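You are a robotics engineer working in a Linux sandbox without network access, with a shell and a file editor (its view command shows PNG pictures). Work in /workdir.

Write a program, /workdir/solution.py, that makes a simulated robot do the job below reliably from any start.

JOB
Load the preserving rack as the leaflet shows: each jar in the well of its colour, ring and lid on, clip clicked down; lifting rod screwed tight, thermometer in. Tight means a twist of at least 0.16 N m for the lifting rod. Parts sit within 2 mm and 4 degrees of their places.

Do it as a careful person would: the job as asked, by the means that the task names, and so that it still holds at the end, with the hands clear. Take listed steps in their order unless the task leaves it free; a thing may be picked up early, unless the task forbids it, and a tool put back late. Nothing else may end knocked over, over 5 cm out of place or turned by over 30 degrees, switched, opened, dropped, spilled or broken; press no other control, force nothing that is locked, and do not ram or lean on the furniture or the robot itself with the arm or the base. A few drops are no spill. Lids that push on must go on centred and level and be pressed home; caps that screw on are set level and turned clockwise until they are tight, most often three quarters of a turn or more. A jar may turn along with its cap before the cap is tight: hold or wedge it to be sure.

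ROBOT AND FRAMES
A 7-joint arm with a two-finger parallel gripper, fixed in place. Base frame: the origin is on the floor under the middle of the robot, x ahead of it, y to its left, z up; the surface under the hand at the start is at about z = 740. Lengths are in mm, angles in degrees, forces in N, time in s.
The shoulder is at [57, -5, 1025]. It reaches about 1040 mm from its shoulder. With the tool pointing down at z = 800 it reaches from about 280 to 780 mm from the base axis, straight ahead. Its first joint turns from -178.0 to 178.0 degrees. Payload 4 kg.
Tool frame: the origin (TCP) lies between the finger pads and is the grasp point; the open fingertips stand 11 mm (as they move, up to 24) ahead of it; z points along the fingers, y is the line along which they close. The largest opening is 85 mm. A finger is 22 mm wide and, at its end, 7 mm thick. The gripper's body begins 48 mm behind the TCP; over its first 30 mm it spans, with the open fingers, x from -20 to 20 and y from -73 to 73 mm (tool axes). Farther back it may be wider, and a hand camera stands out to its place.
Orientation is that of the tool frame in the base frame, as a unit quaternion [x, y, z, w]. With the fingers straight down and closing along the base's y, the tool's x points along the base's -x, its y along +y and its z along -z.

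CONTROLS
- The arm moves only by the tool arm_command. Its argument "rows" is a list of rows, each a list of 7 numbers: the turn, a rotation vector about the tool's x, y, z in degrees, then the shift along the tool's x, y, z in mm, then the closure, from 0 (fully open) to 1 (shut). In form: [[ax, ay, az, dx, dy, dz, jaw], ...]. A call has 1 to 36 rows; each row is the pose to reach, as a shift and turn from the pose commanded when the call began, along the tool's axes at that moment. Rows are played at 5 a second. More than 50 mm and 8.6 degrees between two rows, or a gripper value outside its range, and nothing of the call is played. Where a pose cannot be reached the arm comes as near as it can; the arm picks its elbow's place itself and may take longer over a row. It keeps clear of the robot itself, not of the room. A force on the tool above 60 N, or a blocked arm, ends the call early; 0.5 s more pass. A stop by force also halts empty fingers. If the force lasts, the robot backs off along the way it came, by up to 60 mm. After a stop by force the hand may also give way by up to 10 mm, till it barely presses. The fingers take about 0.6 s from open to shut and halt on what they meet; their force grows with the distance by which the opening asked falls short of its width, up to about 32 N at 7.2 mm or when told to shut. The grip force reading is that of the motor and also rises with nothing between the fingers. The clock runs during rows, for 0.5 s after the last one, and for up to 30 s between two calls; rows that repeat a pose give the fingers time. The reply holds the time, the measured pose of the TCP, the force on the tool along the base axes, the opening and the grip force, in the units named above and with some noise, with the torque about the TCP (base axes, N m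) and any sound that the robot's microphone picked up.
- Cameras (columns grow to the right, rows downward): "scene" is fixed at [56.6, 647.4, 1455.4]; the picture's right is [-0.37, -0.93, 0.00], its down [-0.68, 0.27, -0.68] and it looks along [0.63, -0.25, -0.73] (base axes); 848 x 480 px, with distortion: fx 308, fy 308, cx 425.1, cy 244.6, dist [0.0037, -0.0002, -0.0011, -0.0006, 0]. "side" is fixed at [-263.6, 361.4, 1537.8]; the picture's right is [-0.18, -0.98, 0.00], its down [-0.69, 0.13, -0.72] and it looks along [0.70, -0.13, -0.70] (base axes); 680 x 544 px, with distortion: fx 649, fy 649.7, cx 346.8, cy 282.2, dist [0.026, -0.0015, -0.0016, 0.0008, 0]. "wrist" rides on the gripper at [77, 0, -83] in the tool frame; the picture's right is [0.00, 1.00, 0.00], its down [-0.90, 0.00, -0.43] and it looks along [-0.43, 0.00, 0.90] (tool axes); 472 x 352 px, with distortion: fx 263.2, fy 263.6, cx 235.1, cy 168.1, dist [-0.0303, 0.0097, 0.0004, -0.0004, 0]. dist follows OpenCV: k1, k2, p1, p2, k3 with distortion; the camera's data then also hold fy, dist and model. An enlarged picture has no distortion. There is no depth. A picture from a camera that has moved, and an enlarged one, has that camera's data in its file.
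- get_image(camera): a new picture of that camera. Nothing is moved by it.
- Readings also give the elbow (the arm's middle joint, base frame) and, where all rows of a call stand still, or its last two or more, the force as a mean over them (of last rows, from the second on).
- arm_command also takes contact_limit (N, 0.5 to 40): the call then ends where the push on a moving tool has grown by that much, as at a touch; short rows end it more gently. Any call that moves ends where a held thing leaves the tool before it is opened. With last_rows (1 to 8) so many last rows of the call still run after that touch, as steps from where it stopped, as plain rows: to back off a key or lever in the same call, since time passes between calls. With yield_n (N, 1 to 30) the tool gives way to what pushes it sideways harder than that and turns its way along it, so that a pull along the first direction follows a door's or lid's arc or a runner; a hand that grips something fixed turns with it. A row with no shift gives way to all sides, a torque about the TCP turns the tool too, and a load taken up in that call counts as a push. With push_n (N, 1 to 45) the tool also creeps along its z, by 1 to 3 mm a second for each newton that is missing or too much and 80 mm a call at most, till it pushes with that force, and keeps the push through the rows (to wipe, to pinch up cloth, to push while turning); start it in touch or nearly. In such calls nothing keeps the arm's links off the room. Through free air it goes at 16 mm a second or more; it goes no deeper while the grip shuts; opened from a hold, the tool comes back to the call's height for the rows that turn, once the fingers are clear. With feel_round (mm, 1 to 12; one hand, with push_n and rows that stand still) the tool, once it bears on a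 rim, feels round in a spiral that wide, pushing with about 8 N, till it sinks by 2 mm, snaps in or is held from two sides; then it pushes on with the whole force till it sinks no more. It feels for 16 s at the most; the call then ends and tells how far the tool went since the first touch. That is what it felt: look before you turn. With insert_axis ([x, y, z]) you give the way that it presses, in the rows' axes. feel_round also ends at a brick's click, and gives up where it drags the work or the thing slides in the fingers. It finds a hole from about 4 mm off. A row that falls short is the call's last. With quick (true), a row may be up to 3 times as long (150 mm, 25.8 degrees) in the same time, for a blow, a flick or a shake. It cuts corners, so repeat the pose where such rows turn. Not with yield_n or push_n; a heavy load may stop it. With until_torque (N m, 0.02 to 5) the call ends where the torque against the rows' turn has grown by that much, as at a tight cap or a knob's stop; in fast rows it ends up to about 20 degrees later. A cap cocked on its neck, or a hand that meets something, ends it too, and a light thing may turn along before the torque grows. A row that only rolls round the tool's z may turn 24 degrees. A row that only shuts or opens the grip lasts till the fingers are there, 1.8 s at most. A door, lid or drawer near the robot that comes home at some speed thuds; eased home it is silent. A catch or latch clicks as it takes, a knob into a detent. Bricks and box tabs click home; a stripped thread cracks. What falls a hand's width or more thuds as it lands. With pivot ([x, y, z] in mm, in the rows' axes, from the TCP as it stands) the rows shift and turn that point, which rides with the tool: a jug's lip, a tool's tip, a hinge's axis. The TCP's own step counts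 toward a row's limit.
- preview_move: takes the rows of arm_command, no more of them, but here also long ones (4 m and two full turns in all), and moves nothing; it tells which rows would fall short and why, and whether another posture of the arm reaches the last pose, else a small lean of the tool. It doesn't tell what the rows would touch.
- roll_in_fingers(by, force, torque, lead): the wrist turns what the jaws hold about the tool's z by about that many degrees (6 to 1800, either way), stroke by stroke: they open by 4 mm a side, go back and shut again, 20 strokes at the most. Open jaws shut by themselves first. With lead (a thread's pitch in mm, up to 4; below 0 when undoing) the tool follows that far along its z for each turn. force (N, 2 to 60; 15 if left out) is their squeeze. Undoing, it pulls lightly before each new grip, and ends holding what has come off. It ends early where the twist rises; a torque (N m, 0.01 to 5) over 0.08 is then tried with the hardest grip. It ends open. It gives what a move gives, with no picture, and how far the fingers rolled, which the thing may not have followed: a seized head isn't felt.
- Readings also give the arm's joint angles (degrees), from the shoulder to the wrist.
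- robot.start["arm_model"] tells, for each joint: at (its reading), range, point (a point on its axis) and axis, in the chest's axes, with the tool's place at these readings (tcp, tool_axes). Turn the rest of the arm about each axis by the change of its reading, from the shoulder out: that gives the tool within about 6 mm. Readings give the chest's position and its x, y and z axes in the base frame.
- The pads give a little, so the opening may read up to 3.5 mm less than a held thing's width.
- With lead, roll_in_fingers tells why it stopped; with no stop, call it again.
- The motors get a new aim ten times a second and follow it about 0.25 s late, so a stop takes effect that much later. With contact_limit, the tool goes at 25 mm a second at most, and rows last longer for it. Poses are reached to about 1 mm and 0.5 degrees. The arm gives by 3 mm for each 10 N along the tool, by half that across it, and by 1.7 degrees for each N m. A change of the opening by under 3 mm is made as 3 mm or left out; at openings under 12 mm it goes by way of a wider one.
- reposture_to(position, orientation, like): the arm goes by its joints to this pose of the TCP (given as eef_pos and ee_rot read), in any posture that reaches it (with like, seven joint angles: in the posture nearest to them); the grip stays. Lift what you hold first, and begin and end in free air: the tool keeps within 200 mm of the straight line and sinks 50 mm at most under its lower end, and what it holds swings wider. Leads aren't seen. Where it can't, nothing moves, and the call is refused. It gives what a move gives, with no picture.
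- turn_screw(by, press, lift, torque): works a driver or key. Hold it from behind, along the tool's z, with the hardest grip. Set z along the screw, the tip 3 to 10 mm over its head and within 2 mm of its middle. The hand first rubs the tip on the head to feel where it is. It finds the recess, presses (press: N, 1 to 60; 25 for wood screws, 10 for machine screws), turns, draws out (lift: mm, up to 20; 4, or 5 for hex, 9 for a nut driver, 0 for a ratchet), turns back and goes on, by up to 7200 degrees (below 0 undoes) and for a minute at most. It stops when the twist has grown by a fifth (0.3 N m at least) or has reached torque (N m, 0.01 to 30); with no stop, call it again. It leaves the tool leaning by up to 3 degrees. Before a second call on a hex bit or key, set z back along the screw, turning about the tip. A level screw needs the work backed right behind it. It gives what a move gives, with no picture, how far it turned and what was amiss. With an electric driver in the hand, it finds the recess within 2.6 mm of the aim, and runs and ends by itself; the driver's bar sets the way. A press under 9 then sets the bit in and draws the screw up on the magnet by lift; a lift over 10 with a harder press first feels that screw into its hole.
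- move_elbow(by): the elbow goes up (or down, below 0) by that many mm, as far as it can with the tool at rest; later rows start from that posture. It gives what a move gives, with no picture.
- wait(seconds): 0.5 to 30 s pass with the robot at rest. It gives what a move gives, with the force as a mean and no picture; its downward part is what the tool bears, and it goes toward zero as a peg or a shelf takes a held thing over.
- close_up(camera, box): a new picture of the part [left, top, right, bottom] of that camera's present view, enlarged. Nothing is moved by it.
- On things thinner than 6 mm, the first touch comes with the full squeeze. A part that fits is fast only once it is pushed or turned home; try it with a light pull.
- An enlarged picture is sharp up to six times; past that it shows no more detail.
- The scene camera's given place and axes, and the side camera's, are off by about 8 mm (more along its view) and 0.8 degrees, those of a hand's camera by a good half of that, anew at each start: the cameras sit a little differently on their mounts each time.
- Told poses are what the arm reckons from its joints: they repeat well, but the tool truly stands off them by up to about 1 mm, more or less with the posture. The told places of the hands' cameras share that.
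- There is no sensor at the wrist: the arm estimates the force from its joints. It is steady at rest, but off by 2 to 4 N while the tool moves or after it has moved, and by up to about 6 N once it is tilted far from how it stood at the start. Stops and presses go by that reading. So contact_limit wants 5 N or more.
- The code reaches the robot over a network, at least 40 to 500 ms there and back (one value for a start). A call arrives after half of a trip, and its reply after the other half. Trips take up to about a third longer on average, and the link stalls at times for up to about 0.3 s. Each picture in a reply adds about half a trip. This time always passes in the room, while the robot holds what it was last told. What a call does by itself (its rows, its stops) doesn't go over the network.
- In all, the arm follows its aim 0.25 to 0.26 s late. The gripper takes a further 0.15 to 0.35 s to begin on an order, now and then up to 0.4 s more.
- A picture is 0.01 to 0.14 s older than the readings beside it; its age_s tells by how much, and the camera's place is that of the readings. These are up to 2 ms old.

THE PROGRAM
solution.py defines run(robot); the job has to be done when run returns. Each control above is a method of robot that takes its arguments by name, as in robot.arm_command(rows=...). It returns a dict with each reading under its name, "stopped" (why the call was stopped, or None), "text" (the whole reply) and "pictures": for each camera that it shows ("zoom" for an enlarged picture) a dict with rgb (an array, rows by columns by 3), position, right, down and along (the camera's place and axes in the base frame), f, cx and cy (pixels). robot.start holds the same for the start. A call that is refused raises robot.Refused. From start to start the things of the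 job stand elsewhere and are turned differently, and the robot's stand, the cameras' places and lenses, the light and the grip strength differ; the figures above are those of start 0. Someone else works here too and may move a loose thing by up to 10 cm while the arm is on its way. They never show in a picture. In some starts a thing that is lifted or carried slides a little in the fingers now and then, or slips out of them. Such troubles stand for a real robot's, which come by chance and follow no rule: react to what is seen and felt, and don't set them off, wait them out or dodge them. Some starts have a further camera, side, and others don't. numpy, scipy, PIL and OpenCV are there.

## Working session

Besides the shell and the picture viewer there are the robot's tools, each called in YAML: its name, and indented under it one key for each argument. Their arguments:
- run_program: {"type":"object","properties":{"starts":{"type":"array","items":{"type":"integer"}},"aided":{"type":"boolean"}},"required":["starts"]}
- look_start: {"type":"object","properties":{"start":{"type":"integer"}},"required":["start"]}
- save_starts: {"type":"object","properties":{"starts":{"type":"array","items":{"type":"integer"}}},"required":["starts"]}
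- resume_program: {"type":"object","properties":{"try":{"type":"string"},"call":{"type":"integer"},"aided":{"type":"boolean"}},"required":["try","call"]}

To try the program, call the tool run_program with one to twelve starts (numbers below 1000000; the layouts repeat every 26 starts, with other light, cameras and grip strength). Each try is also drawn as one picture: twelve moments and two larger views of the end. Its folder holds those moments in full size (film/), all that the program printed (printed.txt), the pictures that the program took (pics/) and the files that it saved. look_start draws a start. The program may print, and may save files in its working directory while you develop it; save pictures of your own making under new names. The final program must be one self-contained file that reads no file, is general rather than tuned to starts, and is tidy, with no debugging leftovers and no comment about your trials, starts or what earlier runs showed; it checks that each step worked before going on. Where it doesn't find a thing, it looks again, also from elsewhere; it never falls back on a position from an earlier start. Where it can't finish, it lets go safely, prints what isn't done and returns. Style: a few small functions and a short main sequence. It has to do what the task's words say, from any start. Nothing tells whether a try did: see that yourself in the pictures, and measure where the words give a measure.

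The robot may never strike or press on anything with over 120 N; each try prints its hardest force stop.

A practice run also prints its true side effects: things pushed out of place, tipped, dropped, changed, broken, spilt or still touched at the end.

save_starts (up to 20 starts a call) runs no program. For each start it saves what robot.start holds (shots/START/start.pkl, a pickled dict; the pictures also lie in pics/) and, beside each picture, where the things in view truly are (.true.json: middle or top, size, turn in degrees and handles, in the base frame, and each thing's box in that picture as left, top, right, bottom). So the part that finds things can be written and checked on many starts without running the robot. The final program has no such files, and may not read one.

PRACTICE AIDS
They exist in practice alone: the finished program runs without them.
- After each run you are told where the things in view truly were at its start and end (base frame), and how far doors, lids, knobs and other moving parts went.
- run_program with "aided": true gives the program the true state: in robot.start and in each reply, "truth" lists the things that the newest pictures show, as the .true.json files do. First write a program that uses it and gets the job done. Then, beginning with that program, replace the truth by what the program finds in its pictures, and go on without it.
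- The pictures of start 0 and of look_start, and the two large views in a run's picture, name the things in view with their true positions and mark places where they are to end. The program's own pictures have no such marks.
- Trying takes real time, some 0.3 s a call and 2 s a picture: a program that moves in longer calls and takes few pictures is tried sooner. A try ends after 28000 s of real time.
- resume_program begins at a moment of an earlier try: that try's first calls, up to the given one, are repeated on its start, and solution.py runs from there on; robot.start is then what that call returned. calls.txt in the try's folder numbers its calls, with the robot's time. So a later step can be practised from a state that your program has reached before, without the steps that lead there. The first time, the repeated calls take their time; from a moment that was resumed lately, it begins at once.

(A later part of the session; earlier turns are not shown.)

View /workdir/tmp/m.png

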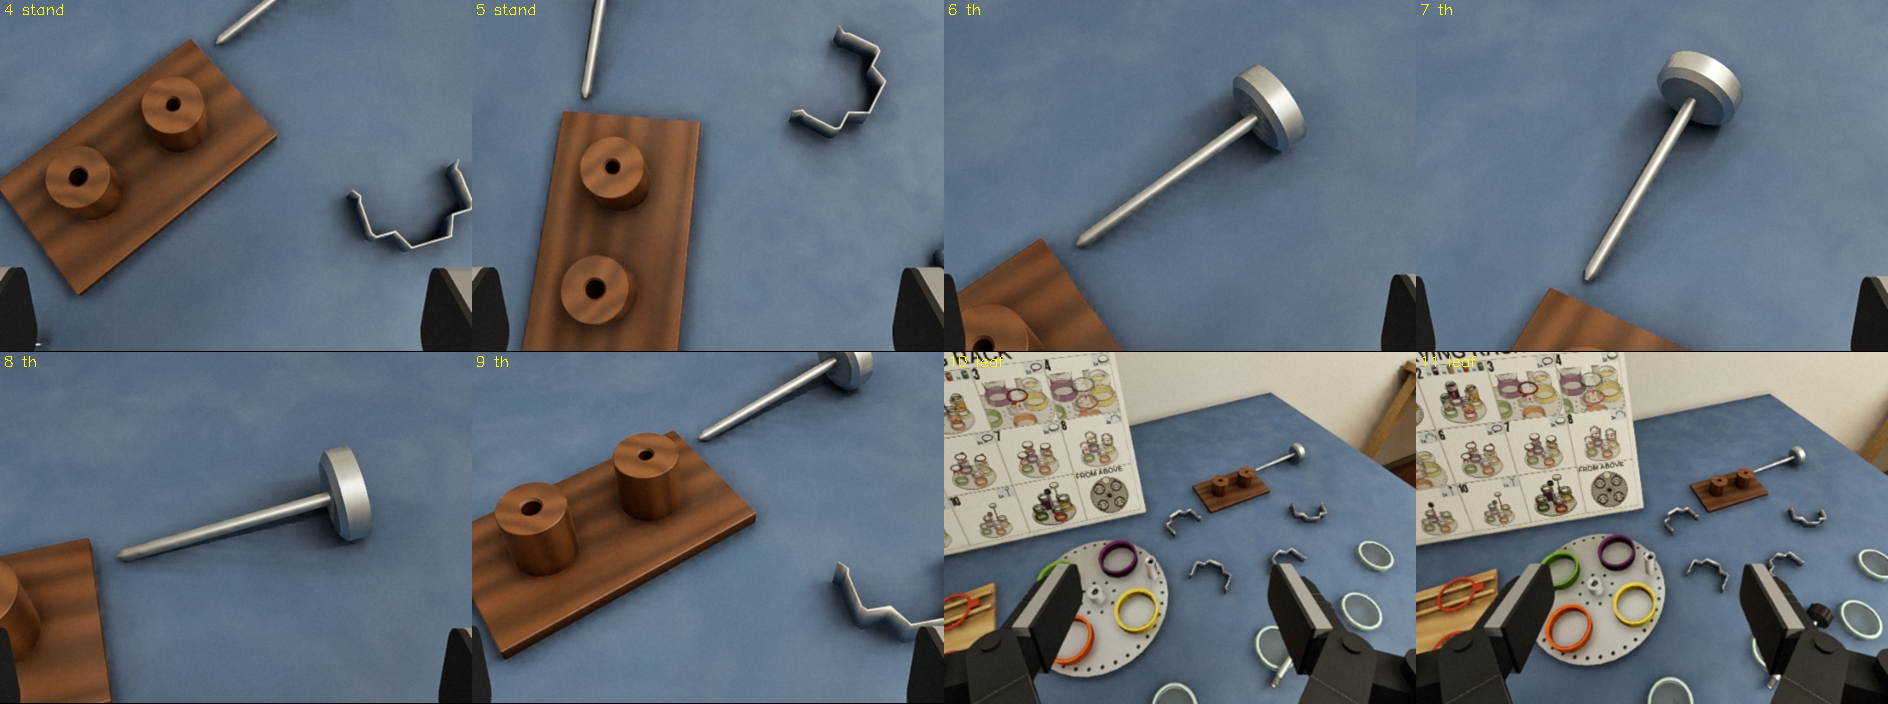

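View /workdir/tmp/m2.png

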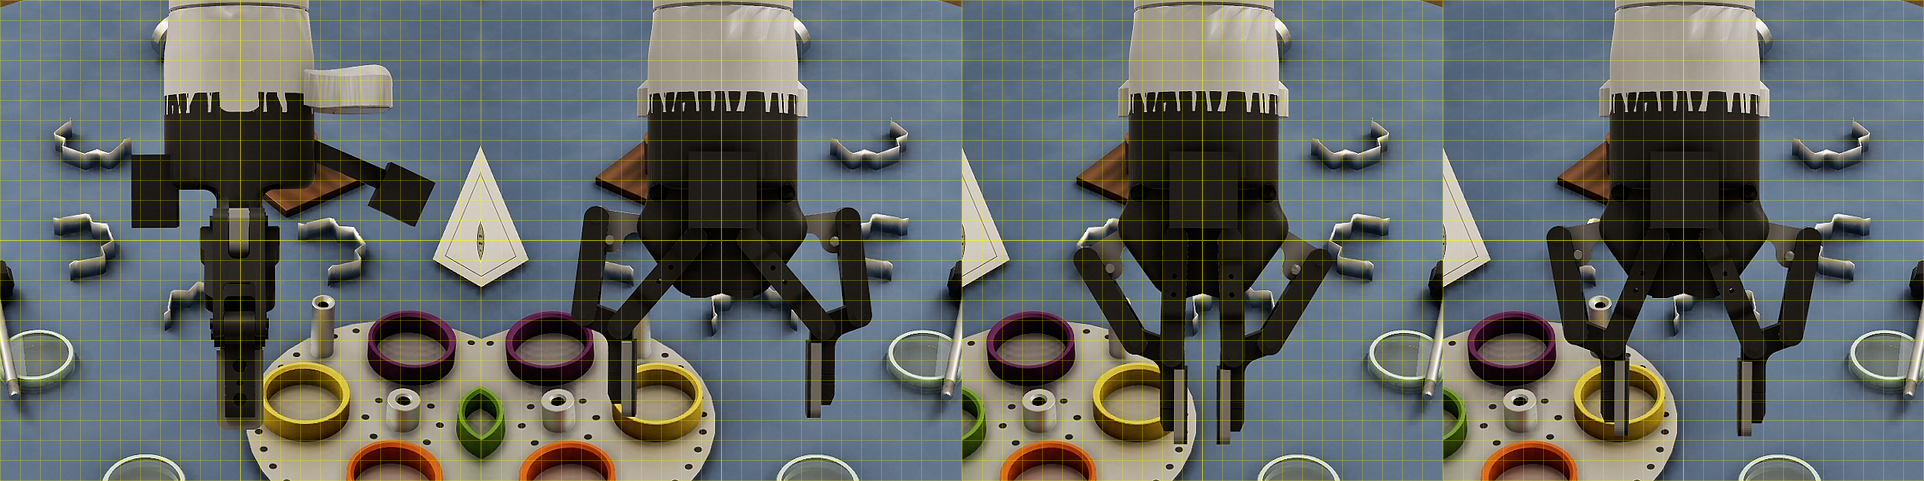

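```bash
cd /workdir; ls; ls runs; cat xlib.py; cat head.txt
```

```text
cal0.py
g1.py
g2.py
geo.py
head.txt
kin0.py
lay.py
mont.py
pics
runs
shots
showlog.py
solution.py
start0
tmp
xlib.py
003_start0
004_start0
005_start0
006_start0
007_start0
008_start0
009_start0
010_start0
011_start0
012_start0
013_start0
014_start0
015_start0
import numpy as np, time, pickle
from scipy.spatial.transform import Rotation as Rot
def U(v):
    v=np.asarray(v,float); return v/np.linalg.norm(v)
def Rz(a): return Rot.from_euler('z',a,degrees=True).as_matrix()
def Ry(a): return Rot.from_euler('y',a,degrees=True).as_matrix()
def Rx(a): return Rot.from_euler('x',a,degrees=True).as_matrix()
DOWN=np.diag([-1.,1,-1])
CAM=np.array([77.,0,-83]); CAL=U([-0.4308,0,0.9025])
SH=np.array([60.,0,1025]); L1,L2,L3=420.8,314.4,309.5
def ik(p,R,psi=0):
    w=np.array(p)-L3*R[:,2]-SH; d=np.linalg.norm(w)
    c=(d*d-L1*L1-L2*L2)/(2*L1*L2)
    if abs(c)>1: return None
    q4=np.arccos(c); q2=np.arctan2(np.hypot(w[0],w[1]),w[2])-np.arctan2(L2*np.sin(q4),L1+L2*c)
    A=Rot.from_rotvec(w/d*np.radians(psi)).as_matrix()@Rz(np.degrees(np.arctan2(w[1],w[0])))@Ry(np.degrees(q2))
    a=Rot.from_matrix(A).as_euler('ZYZ',degrees=True)
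    B=(A@Ry(np.degrees(q4))).T@R@np.diag([-1.,-1,1])
    b=Rot.from_matrix(B).as_euler('ZYZ',degrees=True)
    return np.array([a[0],a[1],-a[2],np.degrees(q4),-b[0],b[1],-b[2]])
def extra(r):
    return ' | '.join(l for l in r['text'].split('\n') if not l.startswith(('time_s','eef_pos','ee_rot','force:','moment','width','gripper_force','joint','elbow','chest','truth','mean force','stopped','stops so')))
def jw(w): return float(np.clip(1-w/85.,0,1))
def hv(a): return np.array([np.cos(np.radians(a)),np.sin(np.radians(a)),0])
def dn(a):
    "tool down with its camera toward heading a"
    return Rz(a+180)@DOWN
def tip(w): return 24.2-57+np.sqrt(57**2-max(w/2-6.3,0)**2)
def tl(a,t):
    "camera toward heading a, fingers tilted by t toward a"
    return Rz(a)@Ry(-t)@Rz(180)@DOWN
class X:
    def touch(s,dz,lim=6):
        r=s.go(s.p+[0,0,-dz],contact_limit=lim); return r['eef_pos'][2]
    def up(s,dz,**k): return s.go(s.p+[0,0,dz],**k)
    def grip(s,w): return s.go(jaw=jw(w),hold=4)
    def out(s,*a): print(*a,file=open('log.txt','a'))
    def truth(s,name,near=None):
        s.r.get_image(camera='scene') if 0 else None
        r=s.r.get_image(camera='wrist')
        for t in r.get('truth',[]):
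            if name in t['name'] and (near is None or np.linalg.norm(np.array(t['centre'][:2])-near[:2])<40): s.out('   TRUTH',t['name'],t['centre'],t['size'],t['yaw'],t['tilt'],t['foot_top_z'])
    def pic(s,cam='wrist',name=None):
        r=s.r.get_image(camera=cam); z=dict(r['pictures'][cam]); z.update(name=name,p=s.last['eef_pos'],q=s.last['ee_rot'],w=s.last['width']); s.log.append(z); return z
    def __init__(s,robot):
        s.r=robot; s.last=robot.start; s.jaw=0.0; s.sync(); s.log=[]; s.verbose=False; s.cams=dict(robot.start.get('pictures',{})); s.jaw=jw(s.last['width'])
    def sync(s):
        s.p=np.array(s.last['eef_pos'],float); s.R=Rot.from_quat(s.last['ee_rot']).as_matrix()
    def go(s,p=None,R=None,jaw=None,step=45,hold=0,**kw):
        p=s.p if p is None else np.array(p,float); R=s.R if R is None else R
        if jaw is not None: s.jaw=jaw
        d=s.R.T@(p-s.p); rv=np.degrees(Rot.from_matrix(s.R.T@R).as_rotvec())
        n=int(max(1,np.ceil(np.linalg.norm(d)/step),np.ceil(np.linalg.norm(rv)/8)))
        rows=[[*(rv*k/n),*(d*k/n),s.jaw] for k in range(1,n+1)]; rows+= [rows[-1]]*hold
        t=time.time()
        s.last=s.r.arm_command(rows=[[float(x) for x in r] for r in rows],**kw)
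        s.p,s.R=p,R
        e=np.array(s.last['eef_pos'])-p
        er=np.degrees(Rot.from_matrix(R.T@Rot.from_quat(s.last['ee_rot']).as_matrix()).as_rotvec())
        if s.verbose or s.last['stopped'] or extra(s.last) or hold>=4: s.out('go',p.round(1),'err',e.round(1),er.round(1),'F',s.last['force'],'w',s.last['width'],s.last['gripper_force'],(s.last['stopped'] or '').replace('the force on the tool changed by as much as was asked','TOUCH').replace('the commanded pose','cmd').replace("now lies on the row's line, as far along as the tool got",'line')[:90],extra(s.last))
        if s.last['stopped']: s.sync()
        return s.last
    def re(s,p,R,like=None):
        kw={} if like is None else {'like':[float(a) for a in like]}
        s.last=s.r.reposture_to(position=[float(a) for a in p],orientation=[float(a) for a in Rot.from_matrix(R).as_quat()],**kw)
        s.p=np.array(p,float); s.R=R
        s.out('re',s.p.round(1),'err',(np.array(s.last['eef_pos'])-p).round(1),s.last['stopped'],s.last['joint angles'])
    def viewpose(s,target,dist,yaw,tilt):
        "camera looks at target; tilt of the camera axis from vertical (toward heading yaw)"
        R=Rz(yaw)@Ry(-(tilt-25.5))@DOWN
        c=np.array(target,float)-R@CAL*dist
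        return c-R@CAM,R
    def look(s,target,dist,yaw,tilt,rad,name=None):
        p,R=s.viewpose(target,dist,yaw,tilt); q=ik(p,R); s.out(name,'ik',None if q is None else q.round())
        if q is None or abs(q[6])>165 or abs(q[5])>115: s.out('SKIP'); return
        if abs(q[6]-s.last['joint angles'][6])>150:
            s.go([s.p[0],s.p[1],max(s.p[2],960)]); s.re([p[0],p[1],max(p[2],960)],R,q)
        s.go(p,R,hold=1); return s.zoom(target,rad,name=name)
    def zoom(s,target,rad,cam='wrist',name=None):
        if cam=='wrist':
            R=Rot.from_quat(s.last['ee_rot']).as_matrix(); p=np.array(s.last['eef_pos'])
            q=R.T@(np.array(target)-p)-CAM
            x,y,z=q[1],q@np.array([-.9025,0,-.4308]),q@CAL
            c=s.r.start['pictures']['wrist'] if 'wrist' in s.r.start.get('pictures',{}) else dict(f=263,cx=235,cy=168)
        else:
            if cam not in s.cams: s.cams[cam]=s.r.get_image(camera=cam)['pictures'][cam]
            c=s.cams[cam]; q=np.array(target)-c['position']; x,y,z=q@c['right'],q@c['down'],q@c['along']
        u,v,h=c['cx']+c['f']*x/z,c['cy']+c['f']*y/z,c['f']*rad/z
        H,W=dict(wrist=(352,472),side=(544,680),scene=(480,848))[cam]
        r=s.r.close_up(camera=cam,box=[max(0,int(u-h)),max(0,int(v-h)),min(W,int(u+h)),min(H,int(v+h))])
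        z=dict(r['pictures']['zoom']); z['p']=r.get('eef_pos',s.last['eef_pos']); z['q']=r.get('ee_rot',s.last['ee_rot']); z['keys']=list(r); z['w']=s.last['width']; z['name']=name; z['j']=s.last['joint angles']
        s.log.append(z)
        return z
    def dump(s): pickle.dump(s.log,open('log.pkl','wb'))
def run(robot):
    x=X(robot)
    try: main(x,robot)
    finally: x.dump()
```

```bash
cd /workdir; cat geo.py; cat cal0.py; cat showlog.py; cat mont.py; cat lay.py; cat g1.py; ls shots/0 shots/0/pics; cat shots/0/pics/000_scene.true.json | head -c 2500
```

```text
import pickle,cv2,numpy as np,sys,json
from scipy.spatial.transform import Rotation as Rot
from scipy.optimize import least_squares
np.set_printoptions(suppress=True,precision=2,linewidth=200)
class V:
    def __init__(s,z,c=np.zeros(6)):
        A=np.array([z['right'],z['down'],z['along']]).T; s.o=np.array(z['position'])+A@c[:3]; s.A=A@Rot.from_rotvec(np.radians(c[3:6])).as_matrix(); s.f=z['f']; s.c=np.array([z['cx'],z['cy']]); s.rgb=z['rgb']
    def proj(s,P):
        q=(np.asarray(P,float)-s.o)@s.A; return q[...,:2]/q[...,2:]*s.f+s.c
    def ray(s,uv):
        uv=np.atleast_2d(uv); return np.c_[(uv-s.c)/s.f,np.ones(len(uv))]@s.A.T
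    def back(s,uv,h):
        d=s.ray(uv); return s.o+d*((h-s.o[2])/d[:,2:])
    def ortho(s,c,ex,ey,half,res):
        t=np.arange(-half,half+1e-6,res); X,Y=np.meshgrid(t,-t); P=np.array(c)+X[...,None]*np.array(ex)+Y[...,None]*np.array(ey); uv=s.proj(P).astype(np.float32)
        im=cv2.remap(np.ascontiguousarray(s.rgb[:,:,::-1]),uv[...,0],uv[...,1],cv2.INTER_CUBIC)
        for k in range(-int(half//10)*10,int(half)+1,10):
            i=int(round((k+half)/res)); ov=im.copy(); cv2.line(ov,(i,0),(i,len(t)),(0,255,255),1); cv2.line(ov,(0,i),(len(t),i),(0,255,255),1); im=cv2.addWeighted(ov,.5 if k==0 else .2,im,.5 if k==0 else .8,0)
        return im
def circ(c,r,z,n=60):
    a=np.linspace(0,2*np.pi,n,endpoint=False); return np.c_[c[0]+r*np.cos(a),c[1]+r*np.sin(a),np.full(n,z)]
def hv(a): return np.array([np.cos(np.radians(a)),np.sin(np.radians(a)),0])
import pickle,cv2,numpy as np,sys
from scipy.spatial.transform import Rotation as Rot
from scipy.optimize import least_squares
np.set_printoptions(suppress=True,precision=2,linewidth=200)
L=pickle.load(open('runs/006_start0/log.pkl','rb'))
def axes(z): return np.array([z['right'],z['down'],z['along']]).T
for z in L[:16]:
    R=Rot.from_quat(z['q']).as_matrix(); print(z['name'],R.T@(z['position']-z['p']),(R.T@axes(z)).ravel().round(4)*100,z['f'],z['cx'],z['cy'])
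def cam(z,c):
    A=axes(z); return z['position']+A@c[:3], A@Rot.from_rotvec(np.radians(c[3:6])).as_matrix()
def proj(z,c,P):
    o,A=cam(z,c); q=(P-o)@A; return q[...,:2]/q[...,2:]*z['f']+[z['cx'],z['cy']]
def back(z,c,uv,h):
    o,A=cam(z,c); d=np.c_[(uv-[z['cx'],z['cy']])/z['f'],np.ones(len(uv))]@A.T; return o+d*((h-o[2])/d[:,2:])
def dots(z):
    g=cv2.cvtColor(z['rgb'],cv2.COLOR_RGB2GRAY).astype(np.float32)
    bg=cv2.morphologyEx(cv2.GaussianBlur(g,(0,0),.7),cv2.MORPH_CLOSE,cv2.getStructuringElement(2,(15,15)))
    d=(bg-g)/bg
    n,lab,st,ce=cv2.connectedComponentsWithStats(((d>.15)&(bg>90)).astype(np.uint8)); out=[]
    for i in range(1,n):
        x,y,w,h,a=st[i]
        if 20<a<110 and .6<w/h<1.6 and a>.65*w*h:
            m=cv2.dilate((lab==i).astype(np.uint8),np.ones((3,3)))>0; W=np.clip(d,0,None)*m; Y,X=np.nonzero(m); out.append([np.average(X,weights=W[m]),np.average(Y,weights=W[m])])
    return np.array(out)
D=[dots(z) for z in L[:6]]
c0=np.zeros(6)
def model(v):
    a=np.radians(v[2]+np.arange(36)*10); b=np.radians(v[6]+np.arange(8)*45)
    return np.r_[np.c_[v[0]+v[4]*np.cos(a),v[1]+v[4]*np.sin(a),np.full(36,v[3])],np.c_[v[0]+v[5]*np.cos(b),v[1]+v[5]*np.sin(b),np.full(8,v[3])]]
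for z,d in zip(L,D):
    P=back(z,c0,d,743)[:,:2]; r=np.linalg.norm(P-[580,321],axis=1); o=P[(r>85)&(r<105)]
    s=least_squares(lambda v:np.linalg.norm(o-v[:2],axis=1)-v[2],[580,321,97],loss='soft_l1').x
    a=np.degrees(np.arctan2(*(P-s[:2]).T[::-1])); r=np.linalg.norm(P-s[:2],axis=1)
    print(s,(a[r>80]%10).round(1)[:10],r[r<40].round(1),(a[r<40]%45).round())
def res(v):
    out=[]
    for z,d in zip(L,D):
        uv=proj(z,v[7:],model(v)); e=d[:,None]-uv[None]; k=np.linalg.norm(e,axis=2).argmin(1); out.append(e[np.arange(len(d)),k])
    return np.concatenate(out).ravel()
v=np.r_[580,321,5,743,97,24,22.5,np.zeros(6)]
for fs in (3,1,.3):
    s=least_squares(res,v,loss='cauchy',f_scale=fs); v=s.x; print(v,np.median(abs(s.fun)))
J=s.jac; print(np.sqrt(np.diag(np.linalg.inv(J.T@J)))*.3)
for z,d in zip(L,D):
    uv=proj(z,v[7:],model(v)); e=d[:,None]-uv[None]; k=np.linalg.norm(e,axis=2).argmin(1); e=e[np.arange(len(d)),k]; print(np.median(e,0),np.median(abs(e-np.median(e,0))))
np.save('tmp/cal0.npy',v[7:])
import sys,pickle,cv2,numpy as np
from mont import mont
L=pickle.load(open(sys.argv[1]+'/log.pkl','rb'))
idx=eval(sys.argv[2]) if len(sys.argv)>2 else range(len(L))
ims=[]
for i in idx:
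    z=L[i]; im=np.ascontiguousarray(z['rgb'][:,:,::-1]); cv2.putText(im,f"{i} {z['name']}",(3,14),0,.5,(0,255,255),1); ims.append(im)
mont(ims,'tmp/m.png',int(sys.argv[3]) if len(sys.argv)>3 else 4,cell=np.array([472,352])*(float(sys.argv[4]) if len(sys.argv)>4 else 1))
print(len(L),ims[0].shape)
import sys, cv2, numpy as np
def mont(files, out, cols, scale=1.0, cell=None):
    ims=[cv2.imread(f) if isinstance(f,str) else f for f in files]
    ims=[i for i in ims if i is not None]
    def rs(i):
        s=scale if cell is None else min(cell[0]/i.shape[1],cell[1]/i.shape[0])
        return cv2.resize(i,None,fx=s,fy=s,interpolation=cv2.INTER_AREA if s<1 else cv2.INTER_CUBIC)
    ims=[rs(i) for i in ims]
    h=max(i.shape[0] for i in ims); w=max(i.shape[1] for i in ims)
    rows=(len(ims)+cols-1)//cols
    M=np.zeros((rows*h,cols*w,3),np.uint8)
    for k,i in enumerate(ims):
        M[(k//cols)*h:(k//cols)*h+i.shape[0],(k%cols)*w:(k%cols)*w+i.shape[1]]=i
    cv2.imwrite(out,M)
if __name__=='__main__':
    mont(sys.argv[4:],sys.argv[1],int(sys.argv[2]),float(sys.argv[3]))
from geo import *
from mont import mont
import glob
ims=[];info={}
for s in range(26):
    d=pickle.load(open(f'shots/{s}/start.pkl','rb'))
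    T=json.load(open(f'shots/{s}/pics/000_side.true.json'))['things']
    rack=[t for t in T if 'rack' in t['name']][0]; ring=[t for t in T if t['name'].startswith('rubber')]
    c=np.array(rack['centre'],float); a=ring[0]['yaw']
    z=d['pictures']['side']; z2=d['pictures']['scene']
    X,Y=np.meshgrid(np.arange(620,-620,-2.5),np.arange(420,-300,-2.5)); P=np.array([c[0],c[1],748])+X[...,None]*hv(a+90)+Y[...,None]*hv(a)
    out=None
    for z in (d['pictures']['scene'],d['pictures']['side']):
        q=(P-z['position'])@np.array([z['right'],z['down'],z['along']]).T; u=q[...,:2]/q[...,2:]; r2=(u**2).sum(-1,keepdims=True); u=u*(1+z['dist'][0]*r2+z['dist'][1]*r2*r2); uv=(u*z['f']+[z['cx'],z['cy']]).astype(np.float32)
        im=cv2.remap(np.ascontiguousarray(z['rgb'][:,:,::-1]),uv[...,0],uv[...,1],cv2.INTER_LINEAR)
        out=im if out is None else np.where(im.sum(2,keepdims=True)>0,im,out)
    r=np.hypot(P[...,0]-60,P[...,1]); out=np.ascontiguousarray(out); out[abs(r-720)<1.5]=(0,255,255); out[abs(r-900)<1.5]=(0,0,255);out[abs(r-300)<1.5]=(0,255,0)
    cv2.putText(out,str(s),(3,18),0,.7,(0,255,255),2); ims.append(out)
    print(s,'rack r %.0f az %.0f'%(np.hypot(c[0]-60,c[1]),np.degrees(np.arctan2(c[1],c[0]-60))),'yaw',rack['yaw'],'board',a,'far',sorted([(int(np.hypot(t['centre'][0]-60,t['centre'][1])),t['name'].split()[-1]) for t in T])[-2:],'near',min(int(np.hypot(t['centre'][0]-60,t['centre'][1])) for t in T),[ (t['name'][-5:],t['tilt'],t['centre'][2]) for t in T if (t['name'].split()[-1],t['tilt'],t['centre'][2]) not in (('jar',0,772),('lid',0,746),('ring',0,756),('rack',0,766),('clip',90,748),('thermometer',80,752))])
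mont(ims[:12],'tmp/m.png',3); mont(ims[12:],'tmp/m2.png',3)
from geo import *
from mont import mont
from scipy.ndimage import map_coordinates
L=pickle.load(open('runs/006_start0/log.pkl','rb')); c=np.load('tmp/cal0.npy'); W=[V(z,c) for z in L]
def fitc(views,v,chan,sign,fixz=None,rng=(4,2,1.5)):
    v=np.array(v,float)
    for R in rng:
        obs=[]
        for w in views:
            g=cv2.GaussianBlur(chan(w.rgb.astype(np.float32)),(0,0),.7)
            uv=w.proj(circ(v,v[2],v[3])); n=w.proj(circ(v,v[2]+.1,v[3]))-uv; n/=np.linalg.norm(n,axis=1)[:,None]
            t=np.arange(-R,R+.01,.1); S=uv[:,None]+t[None,:,None]*n[:,None]
            f=lambda S:map_coordinates(g,[S[...,1],S[...,0]],order=1)
            d=f(S+.7*n[:,None])-f(S-.7*n[:,None]); d=d*sign if sign else abs(d); k=d.argmax(1)
            obs.append((S[np.arange(len(k)),k],n,np.minimum(d.max(1),10)/10))
        s=least_squares(lambda v:np.concatenate([((w.proj(circ(v,v[2],v[3]))-o)*n).sum(1)*wt for w,(o,n,wt) in zip(views,obs)]+[[0 if fixz is None else 100*(v[3]-fixz)]]),v,loss='cauchy',f_scale=.3); v=s.x
    return v,np.median(abs(s.fun))
gray=lambda a:a.mean(2)
sat=lambda a:a.max(2)-a.min(2)
if __name__=='__main__':
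  C=np.array([580.81,319.88])
  def tri(obs):
    A=np.zeros((3,3));b=np.zeros(3)
    for w,uv in obs:
        d=w.ray(np.array(uv,float))[0]; d/=np.linalg.norm(d); M=np.eye(3)-np.outer(d,d); A+=M; b+=M@w.o
    return np.linalg.solve(A,b)
  def rep(n,v): print(n,v[0],v[1].round(2),'r',np.linalg.norm(v[0][:2]-C).round(2),'a',np.degrees(np.arctan2(*(v[0][:2]-C)[::-1])).round(2))
  t=tri([(W[0],(397,132)),(W[2],(1219-944,337)),(W[4],(297,675-351)),(W[3],(1603-1416,47))]); print(t)
  rep('tube',fitc(W[:6],[*t[:2],4,t[2]],gray,1)); rep('tubeo',fitc(W[:6],[*t[:2],7.5,t[2]],gray,0))
  b=tri([(W[0],(236,175)),(W[4],(236,541-351)),(W[3],(1651-1416,187))]); print(b)
  rep('boss',fitc(W[:6],[*b[:2],4,b[2]],gray,1)); rep('bosso',fitc(W[:6],[*b[:2],10.5,b[2]],gray,0))
  for nm,u0,u4 in (('g',(141,117),(279,430-351)),('p',(294,78),(338,571-351)),('y',(334,232),(201,622-351)),('o',(180,271),(127,500-351))):
    t=tri([(W[0],u0),(W[4],u4)]); rep(nm,fitc(W[:6],[*t[:2],30,t[2]],sat,-1)); rep(nm,fitc(W[:6],[*t[:2],26.5,t[2]],lambda a:a.max(2),1))
  print('lid',fitc([W[7]],[491,163,26,752],gray,-1,752,(12,4,2)),fitc([W[7]],[491,163,23,752],gray,1,752,(12,4,2)))
  red=lambda a:(a[...,0]-a[...,1])/(a[...,0]+20)*100
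  print('ring',fitc([W[12]],[431,444,26.5,757],red,-1,757,(25,12,4,2)),fitc([W[12]],[431,444,22.5,757],red,1,757,(25,12,4,2)))
  print('ring3d',fitc([W[12],W[13],W[14]],[431,444,26.5,757],red,-1,None,(12,4,2)))
  ims=[W[6].ortho([675,171,756],hv(86),hv(176),40,.125)]
  d=W[11].o-[347,367,0]; d[2]=0; d/=np.linalg.norm(d)
  ims.append(W[11].ortho([347,367,770],np.cross([0,0,1],d),[0,0,1],40,.125))
  k=tri([(W[8],(271,802-702)),(W[9],(639-472,832-702))]); t=tri([(W[8],(112,1043-702)),(W[9],(838-472,1007-702))]); print('rod',k,t,np.linalg.norm(k-t))
  a=(k-t)/np.linalg.norm(k-t); s=np.cross([0,0,1],a); s/=np.linalg.norm(s)
  ims.append(W[8].ortho(t+a*70,a,s,80,.25))
  mont(ims,'tmp/m.png',3)
shots/0:
pics
start.pkl

shots/0/pics:
000_scene.json
000_scene.png
000_scene.true.json
000_side.json
000_side.png
000_side.true.json
000_wrist.json
000_wrist.png
000_wrist.true.json
{"time_s": 0.0, "things": [{"name": "preserving rack", "centre": [580.0, 321.0, 766.0], "size": [210.0, 210.0, 52.0], "yaw": -135.0, "tilt": 0, "foot_top_z": [740.0, 792.0], "box": [428, 228, 498, 288]}, {"name": "green baby food jar", "centre": [394.0, 202.0, 772.0], "size": [54.0, 54.0, 64.0], "yaw": -27.0, "tilt": 0, "foot_top_z": [740.0, 804.0], "box": [523, 276, 547, 303]}, {"name": "rubber sealing ring", "centre": [360.0, 507.0, 756.0], "size": [53.0, 63.0, 2.0], "yaw": 45.0, "tilt": 0, "foot_top_z": [755.0, 757.0], "box": [423, 331, 445, 356]}, {"name": "glass jar lid", "centre": [801.0, -76.0, 746.0], "size": [54.0, 54.0, 12.0], "yaw": -119.0, "tilt": 0, "foot_top_z": [740.0, 752.0], "box": [523, 184, 538, 194]}, {"name": "orange baby food jar", "centre": [347.0, 367.0, 772.0], "size": [54.0, 54.0, 64.0], "yaw": -107.0, "tilt": 0, "foot_top_z": [740.0, 804.0], "box": [478, 310, 502, 340]}, {"name": "rubber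 sealing ring", "centre": [427.0, 440.0, 756.0], "size": [53.0, 63.0, 2.0], "yaw": 45.0, "tilt": 0, "foot_top_z": [755.0, 757.0], "box": [437, 301, 458, 323]}, {"name": "glass jar lid", "centre": [491.0, 163.0, 746.0], "size": [54.0, 54.0, 12.0], "yaw": 41.0, "tilt": 0, "foot_top_z": [740.0, 752.0], "box": [514, 258, 534, 274]}, {"name": "yellow baby food jar", "centre": [224.0, 386.0, 772.0], "size": [54.0, 54.0, 64.0], "yaw": -76.0, "tilt": 0, "foot_top_z": [740.0, 804.0], "box": [496, 358, 525, 391]}, {"name": "rubber sealing ring", "centre": [421.0, 568.0, 756.0], "size": [53.0, 63.0, 2.0], "yaw": 45.0, "tilt": 0, "foot_top_z": [755.0, 757.0], "box": [391, 318, 413, 342]}, {"name": "glass jar lid", "centre": [600.0, 61.0, 746.0], "size": [54.0, 54.0, 12.0], "yaw": 22.0, "tilt": 0, "foot_top_z": [740.0, 752.0], "box": [523, 226, 538, 240]}, {"name": "purple baby food jar", "centre": [235.0, 531.0, 772.0], "size": [54.0, 54.0, 64.0], "yaw": 174.0, "tilt": 0, "foot_top_z": [740.0, 804.0], "box": [435, 379, 462, 413]}, {"name": "rubber sealing ring", "centre": [488.0, 501.0, 756.0], "size": [53.0, 63.0, 2.0], "yaw": 45.0, "tilt": 0, "foot_top_z": [755.0, 757.0], "box": [407, 290, 428, 310]}, {"name": "glass jar lid", "centre": [691.0, -48.0, 746.0], "size": [54.0, 54.0, 12.0], "yaw": -134.0, "tilt": 0, "foot_top_z": [740.0, 752.0], "box": [534, 202, 550, 214]}, {"name": "preserving thermometer", "centre": [995.0, 109.0, 752.0], "size": [42.0, 42.0, 113.0], "yaw": 42.0, "tilt": 80, "foot_top_z": [721.0, 783.0], "box": [458, 158, 475, 180]}, {"name"
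```

View /workdir/start0/pics/000_side.png

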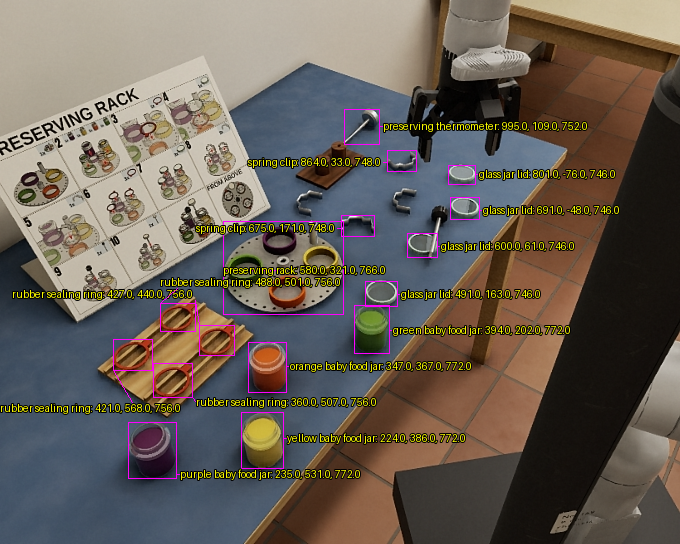

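```bash
cd /workdir; python showlog.py runs/015_start0 "[4,5,9,6,7,8,10,11]" 3 1
```

```text
12 (351, 472, 3)
```

View /workdir/tmp/m.png

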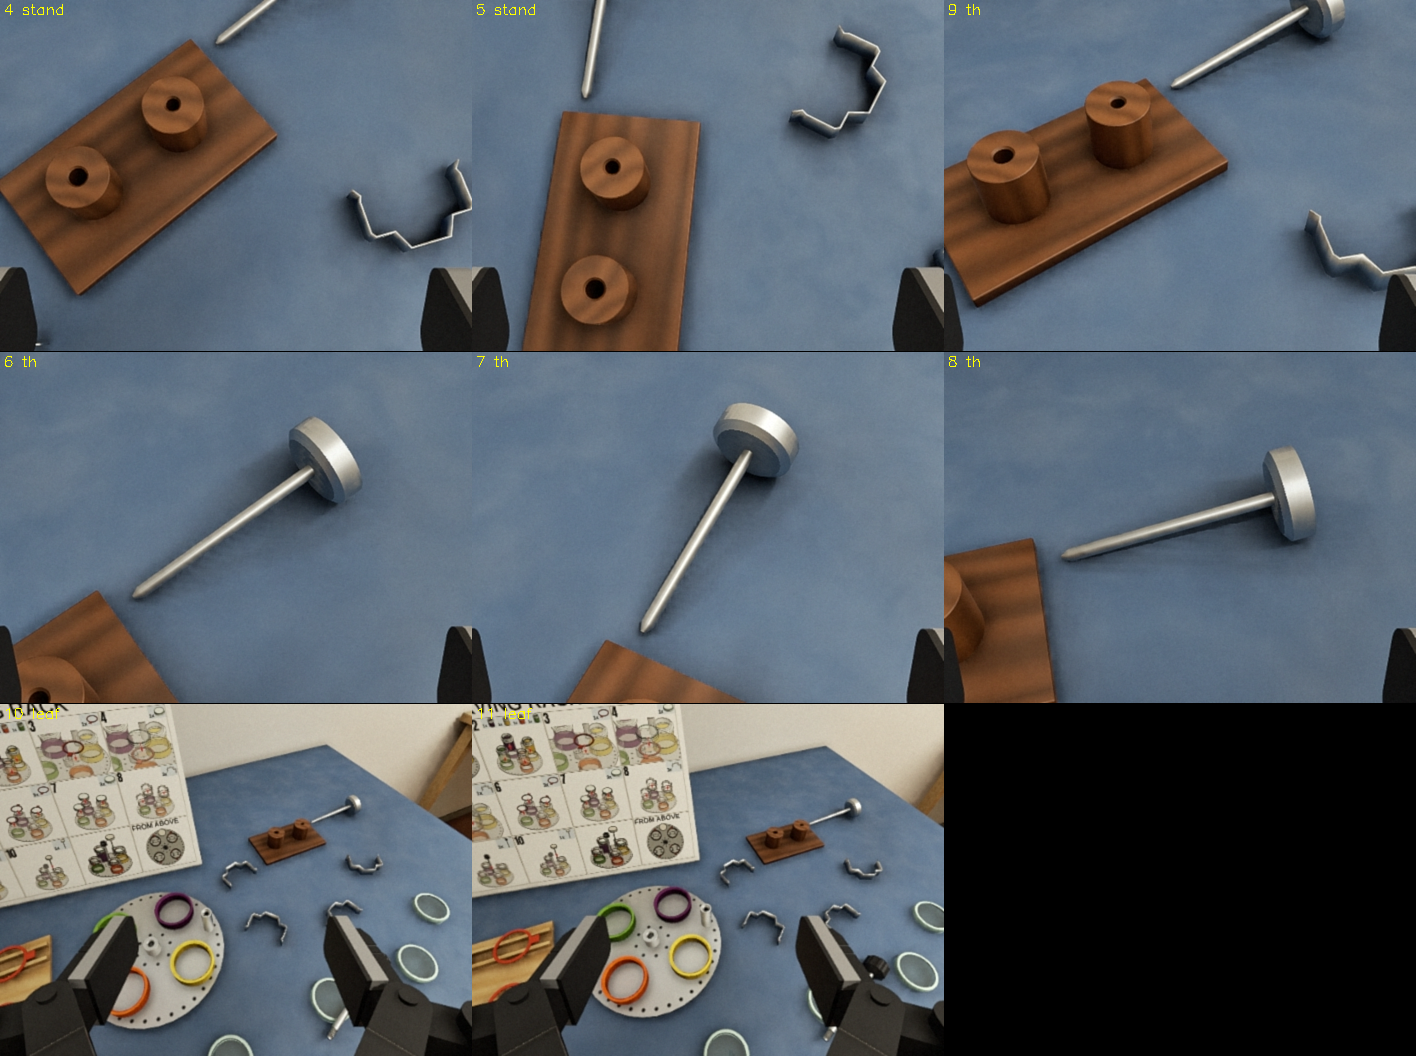

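```bash
cd /workdir; python lay.py
```

```text
0 rack r 611 az 32 yaw -135.0 board 45.0 far [(804, 'clip'), (941, 'thermometer')] near 390 []
1 rack r 525 az 8 yaw 178.0 board 12.0 far [(698, 'ring'), (713, 'lid')] near 343 []
2 rack r 496 az 32 yaw -46.0 board 27.0 far [(721, 'thermometer'), (868, 'clip')] near 324 []
3 rack r 595 az 25 yaw -45.0 board 44.0 far [(753, 'clip'), (769, 'lid')] near 384 []
4 rack r 531 az 28 yaw -45.0 board 44.0 far [(688, 'clip'), (718, 'clip')] near 341 []
5 rack r 519 az 33 yaw -45.0 board 53.0 far [(831, 'clip'), (867, 'thermometer')] near 355 []
6 rack r 628 az 30 yaw -45.0 board 39.0 far [(771, 'clip'), (856, 'thermometer')] near 439 []
7 rack r 454 az 1 yaw -178.0 board 1.0 far [(658, 'ring'), (703, 'thermometer')] near 290 []
8 rack r 564 az 35 yaw -46.0 board 47.0 far [(739, 'clip'), (840, 'thermometer')] near 386 []
9 rack r 452 az -16 yaw -91.0 board 5.0 far [(646, 'clip'), (801, 'lid')] near 269 []
10 rack r 440 az 0 yaw -90.0 board -9.0 far [(630, 'ring'), (728, 'jar')] near 322 []
11 rack r 467 az 37 yaw -45.0 board 41.0 far [(720, 'lid'), (891, 'thermometer')] near 354 []
12 rack r 422 az 27 yaw 46.0 board 44.0 far [(678, 'lid'), (867, 'thermometer')] near 385 []
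13 rack r 499 az 12 yaw 2.0 board 9.0 far [(680, 'ring'), (722, 'ring')] near 299 []
14 rack r 561 az 39 yaw -45.0 board 47.0 far [(786, 'clip'), (884, 'thermometer')] near 392 [('meter', 76, 755.0)]
15 rack r 403 az 46 yaw -40.0 board 51.0 far [(706, 'ring'), (733, 'ring')] near 403 []
16 rack r 580 az 29 yaw -45.0 board 35.0 far [(797, 'lid'), (874, 'thermometer')] near 388 [('meter', 75, 756.0)]
17 rack r 487 az -20 yaw -89.0 board 1.0 far [(732, 'lid'), (873, 'thermometer')] near 280 []
18 rack r 547 az 22 yaw -50.0 board 44.0 far [(757, 'lid'), (823, 'clip')] near 340 []
19 rack r 462 az 30 yaw -91.0 board 0.0 far [(715, 'ring'), (766, 'jar')] near 243 []
20 rack r 485 az -26 yaw -90.0 board 0.0 far [(774, 'lid'), (827, 'clip')] near 287 []
21 rack r 488 az 13 yaw -83.0 board 4.0 far [(691, 'jar'), (705, 'ring')] near 268 []
22 rack r 483 az -24 yaw -90.0 board 5.0 far [(640, 'lid'), (774, 'lid')] near 263 [(' clip', 0, 759.0)]
23 rack r 511 az 34 yaw -46.0 board 32.0 far [(668, 'ring'), (823, 'thermometer')] near 351 []
24 rack r 558 az 36 yaw 55.0 board 45.0 far [(673, 'ring'), (845, 'clip')] near 338 []
25 rack r 469 az -19 yaw -91.0 board -15.0 far [(655, 'lid'), (684, 'clip')] near 274 []
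```

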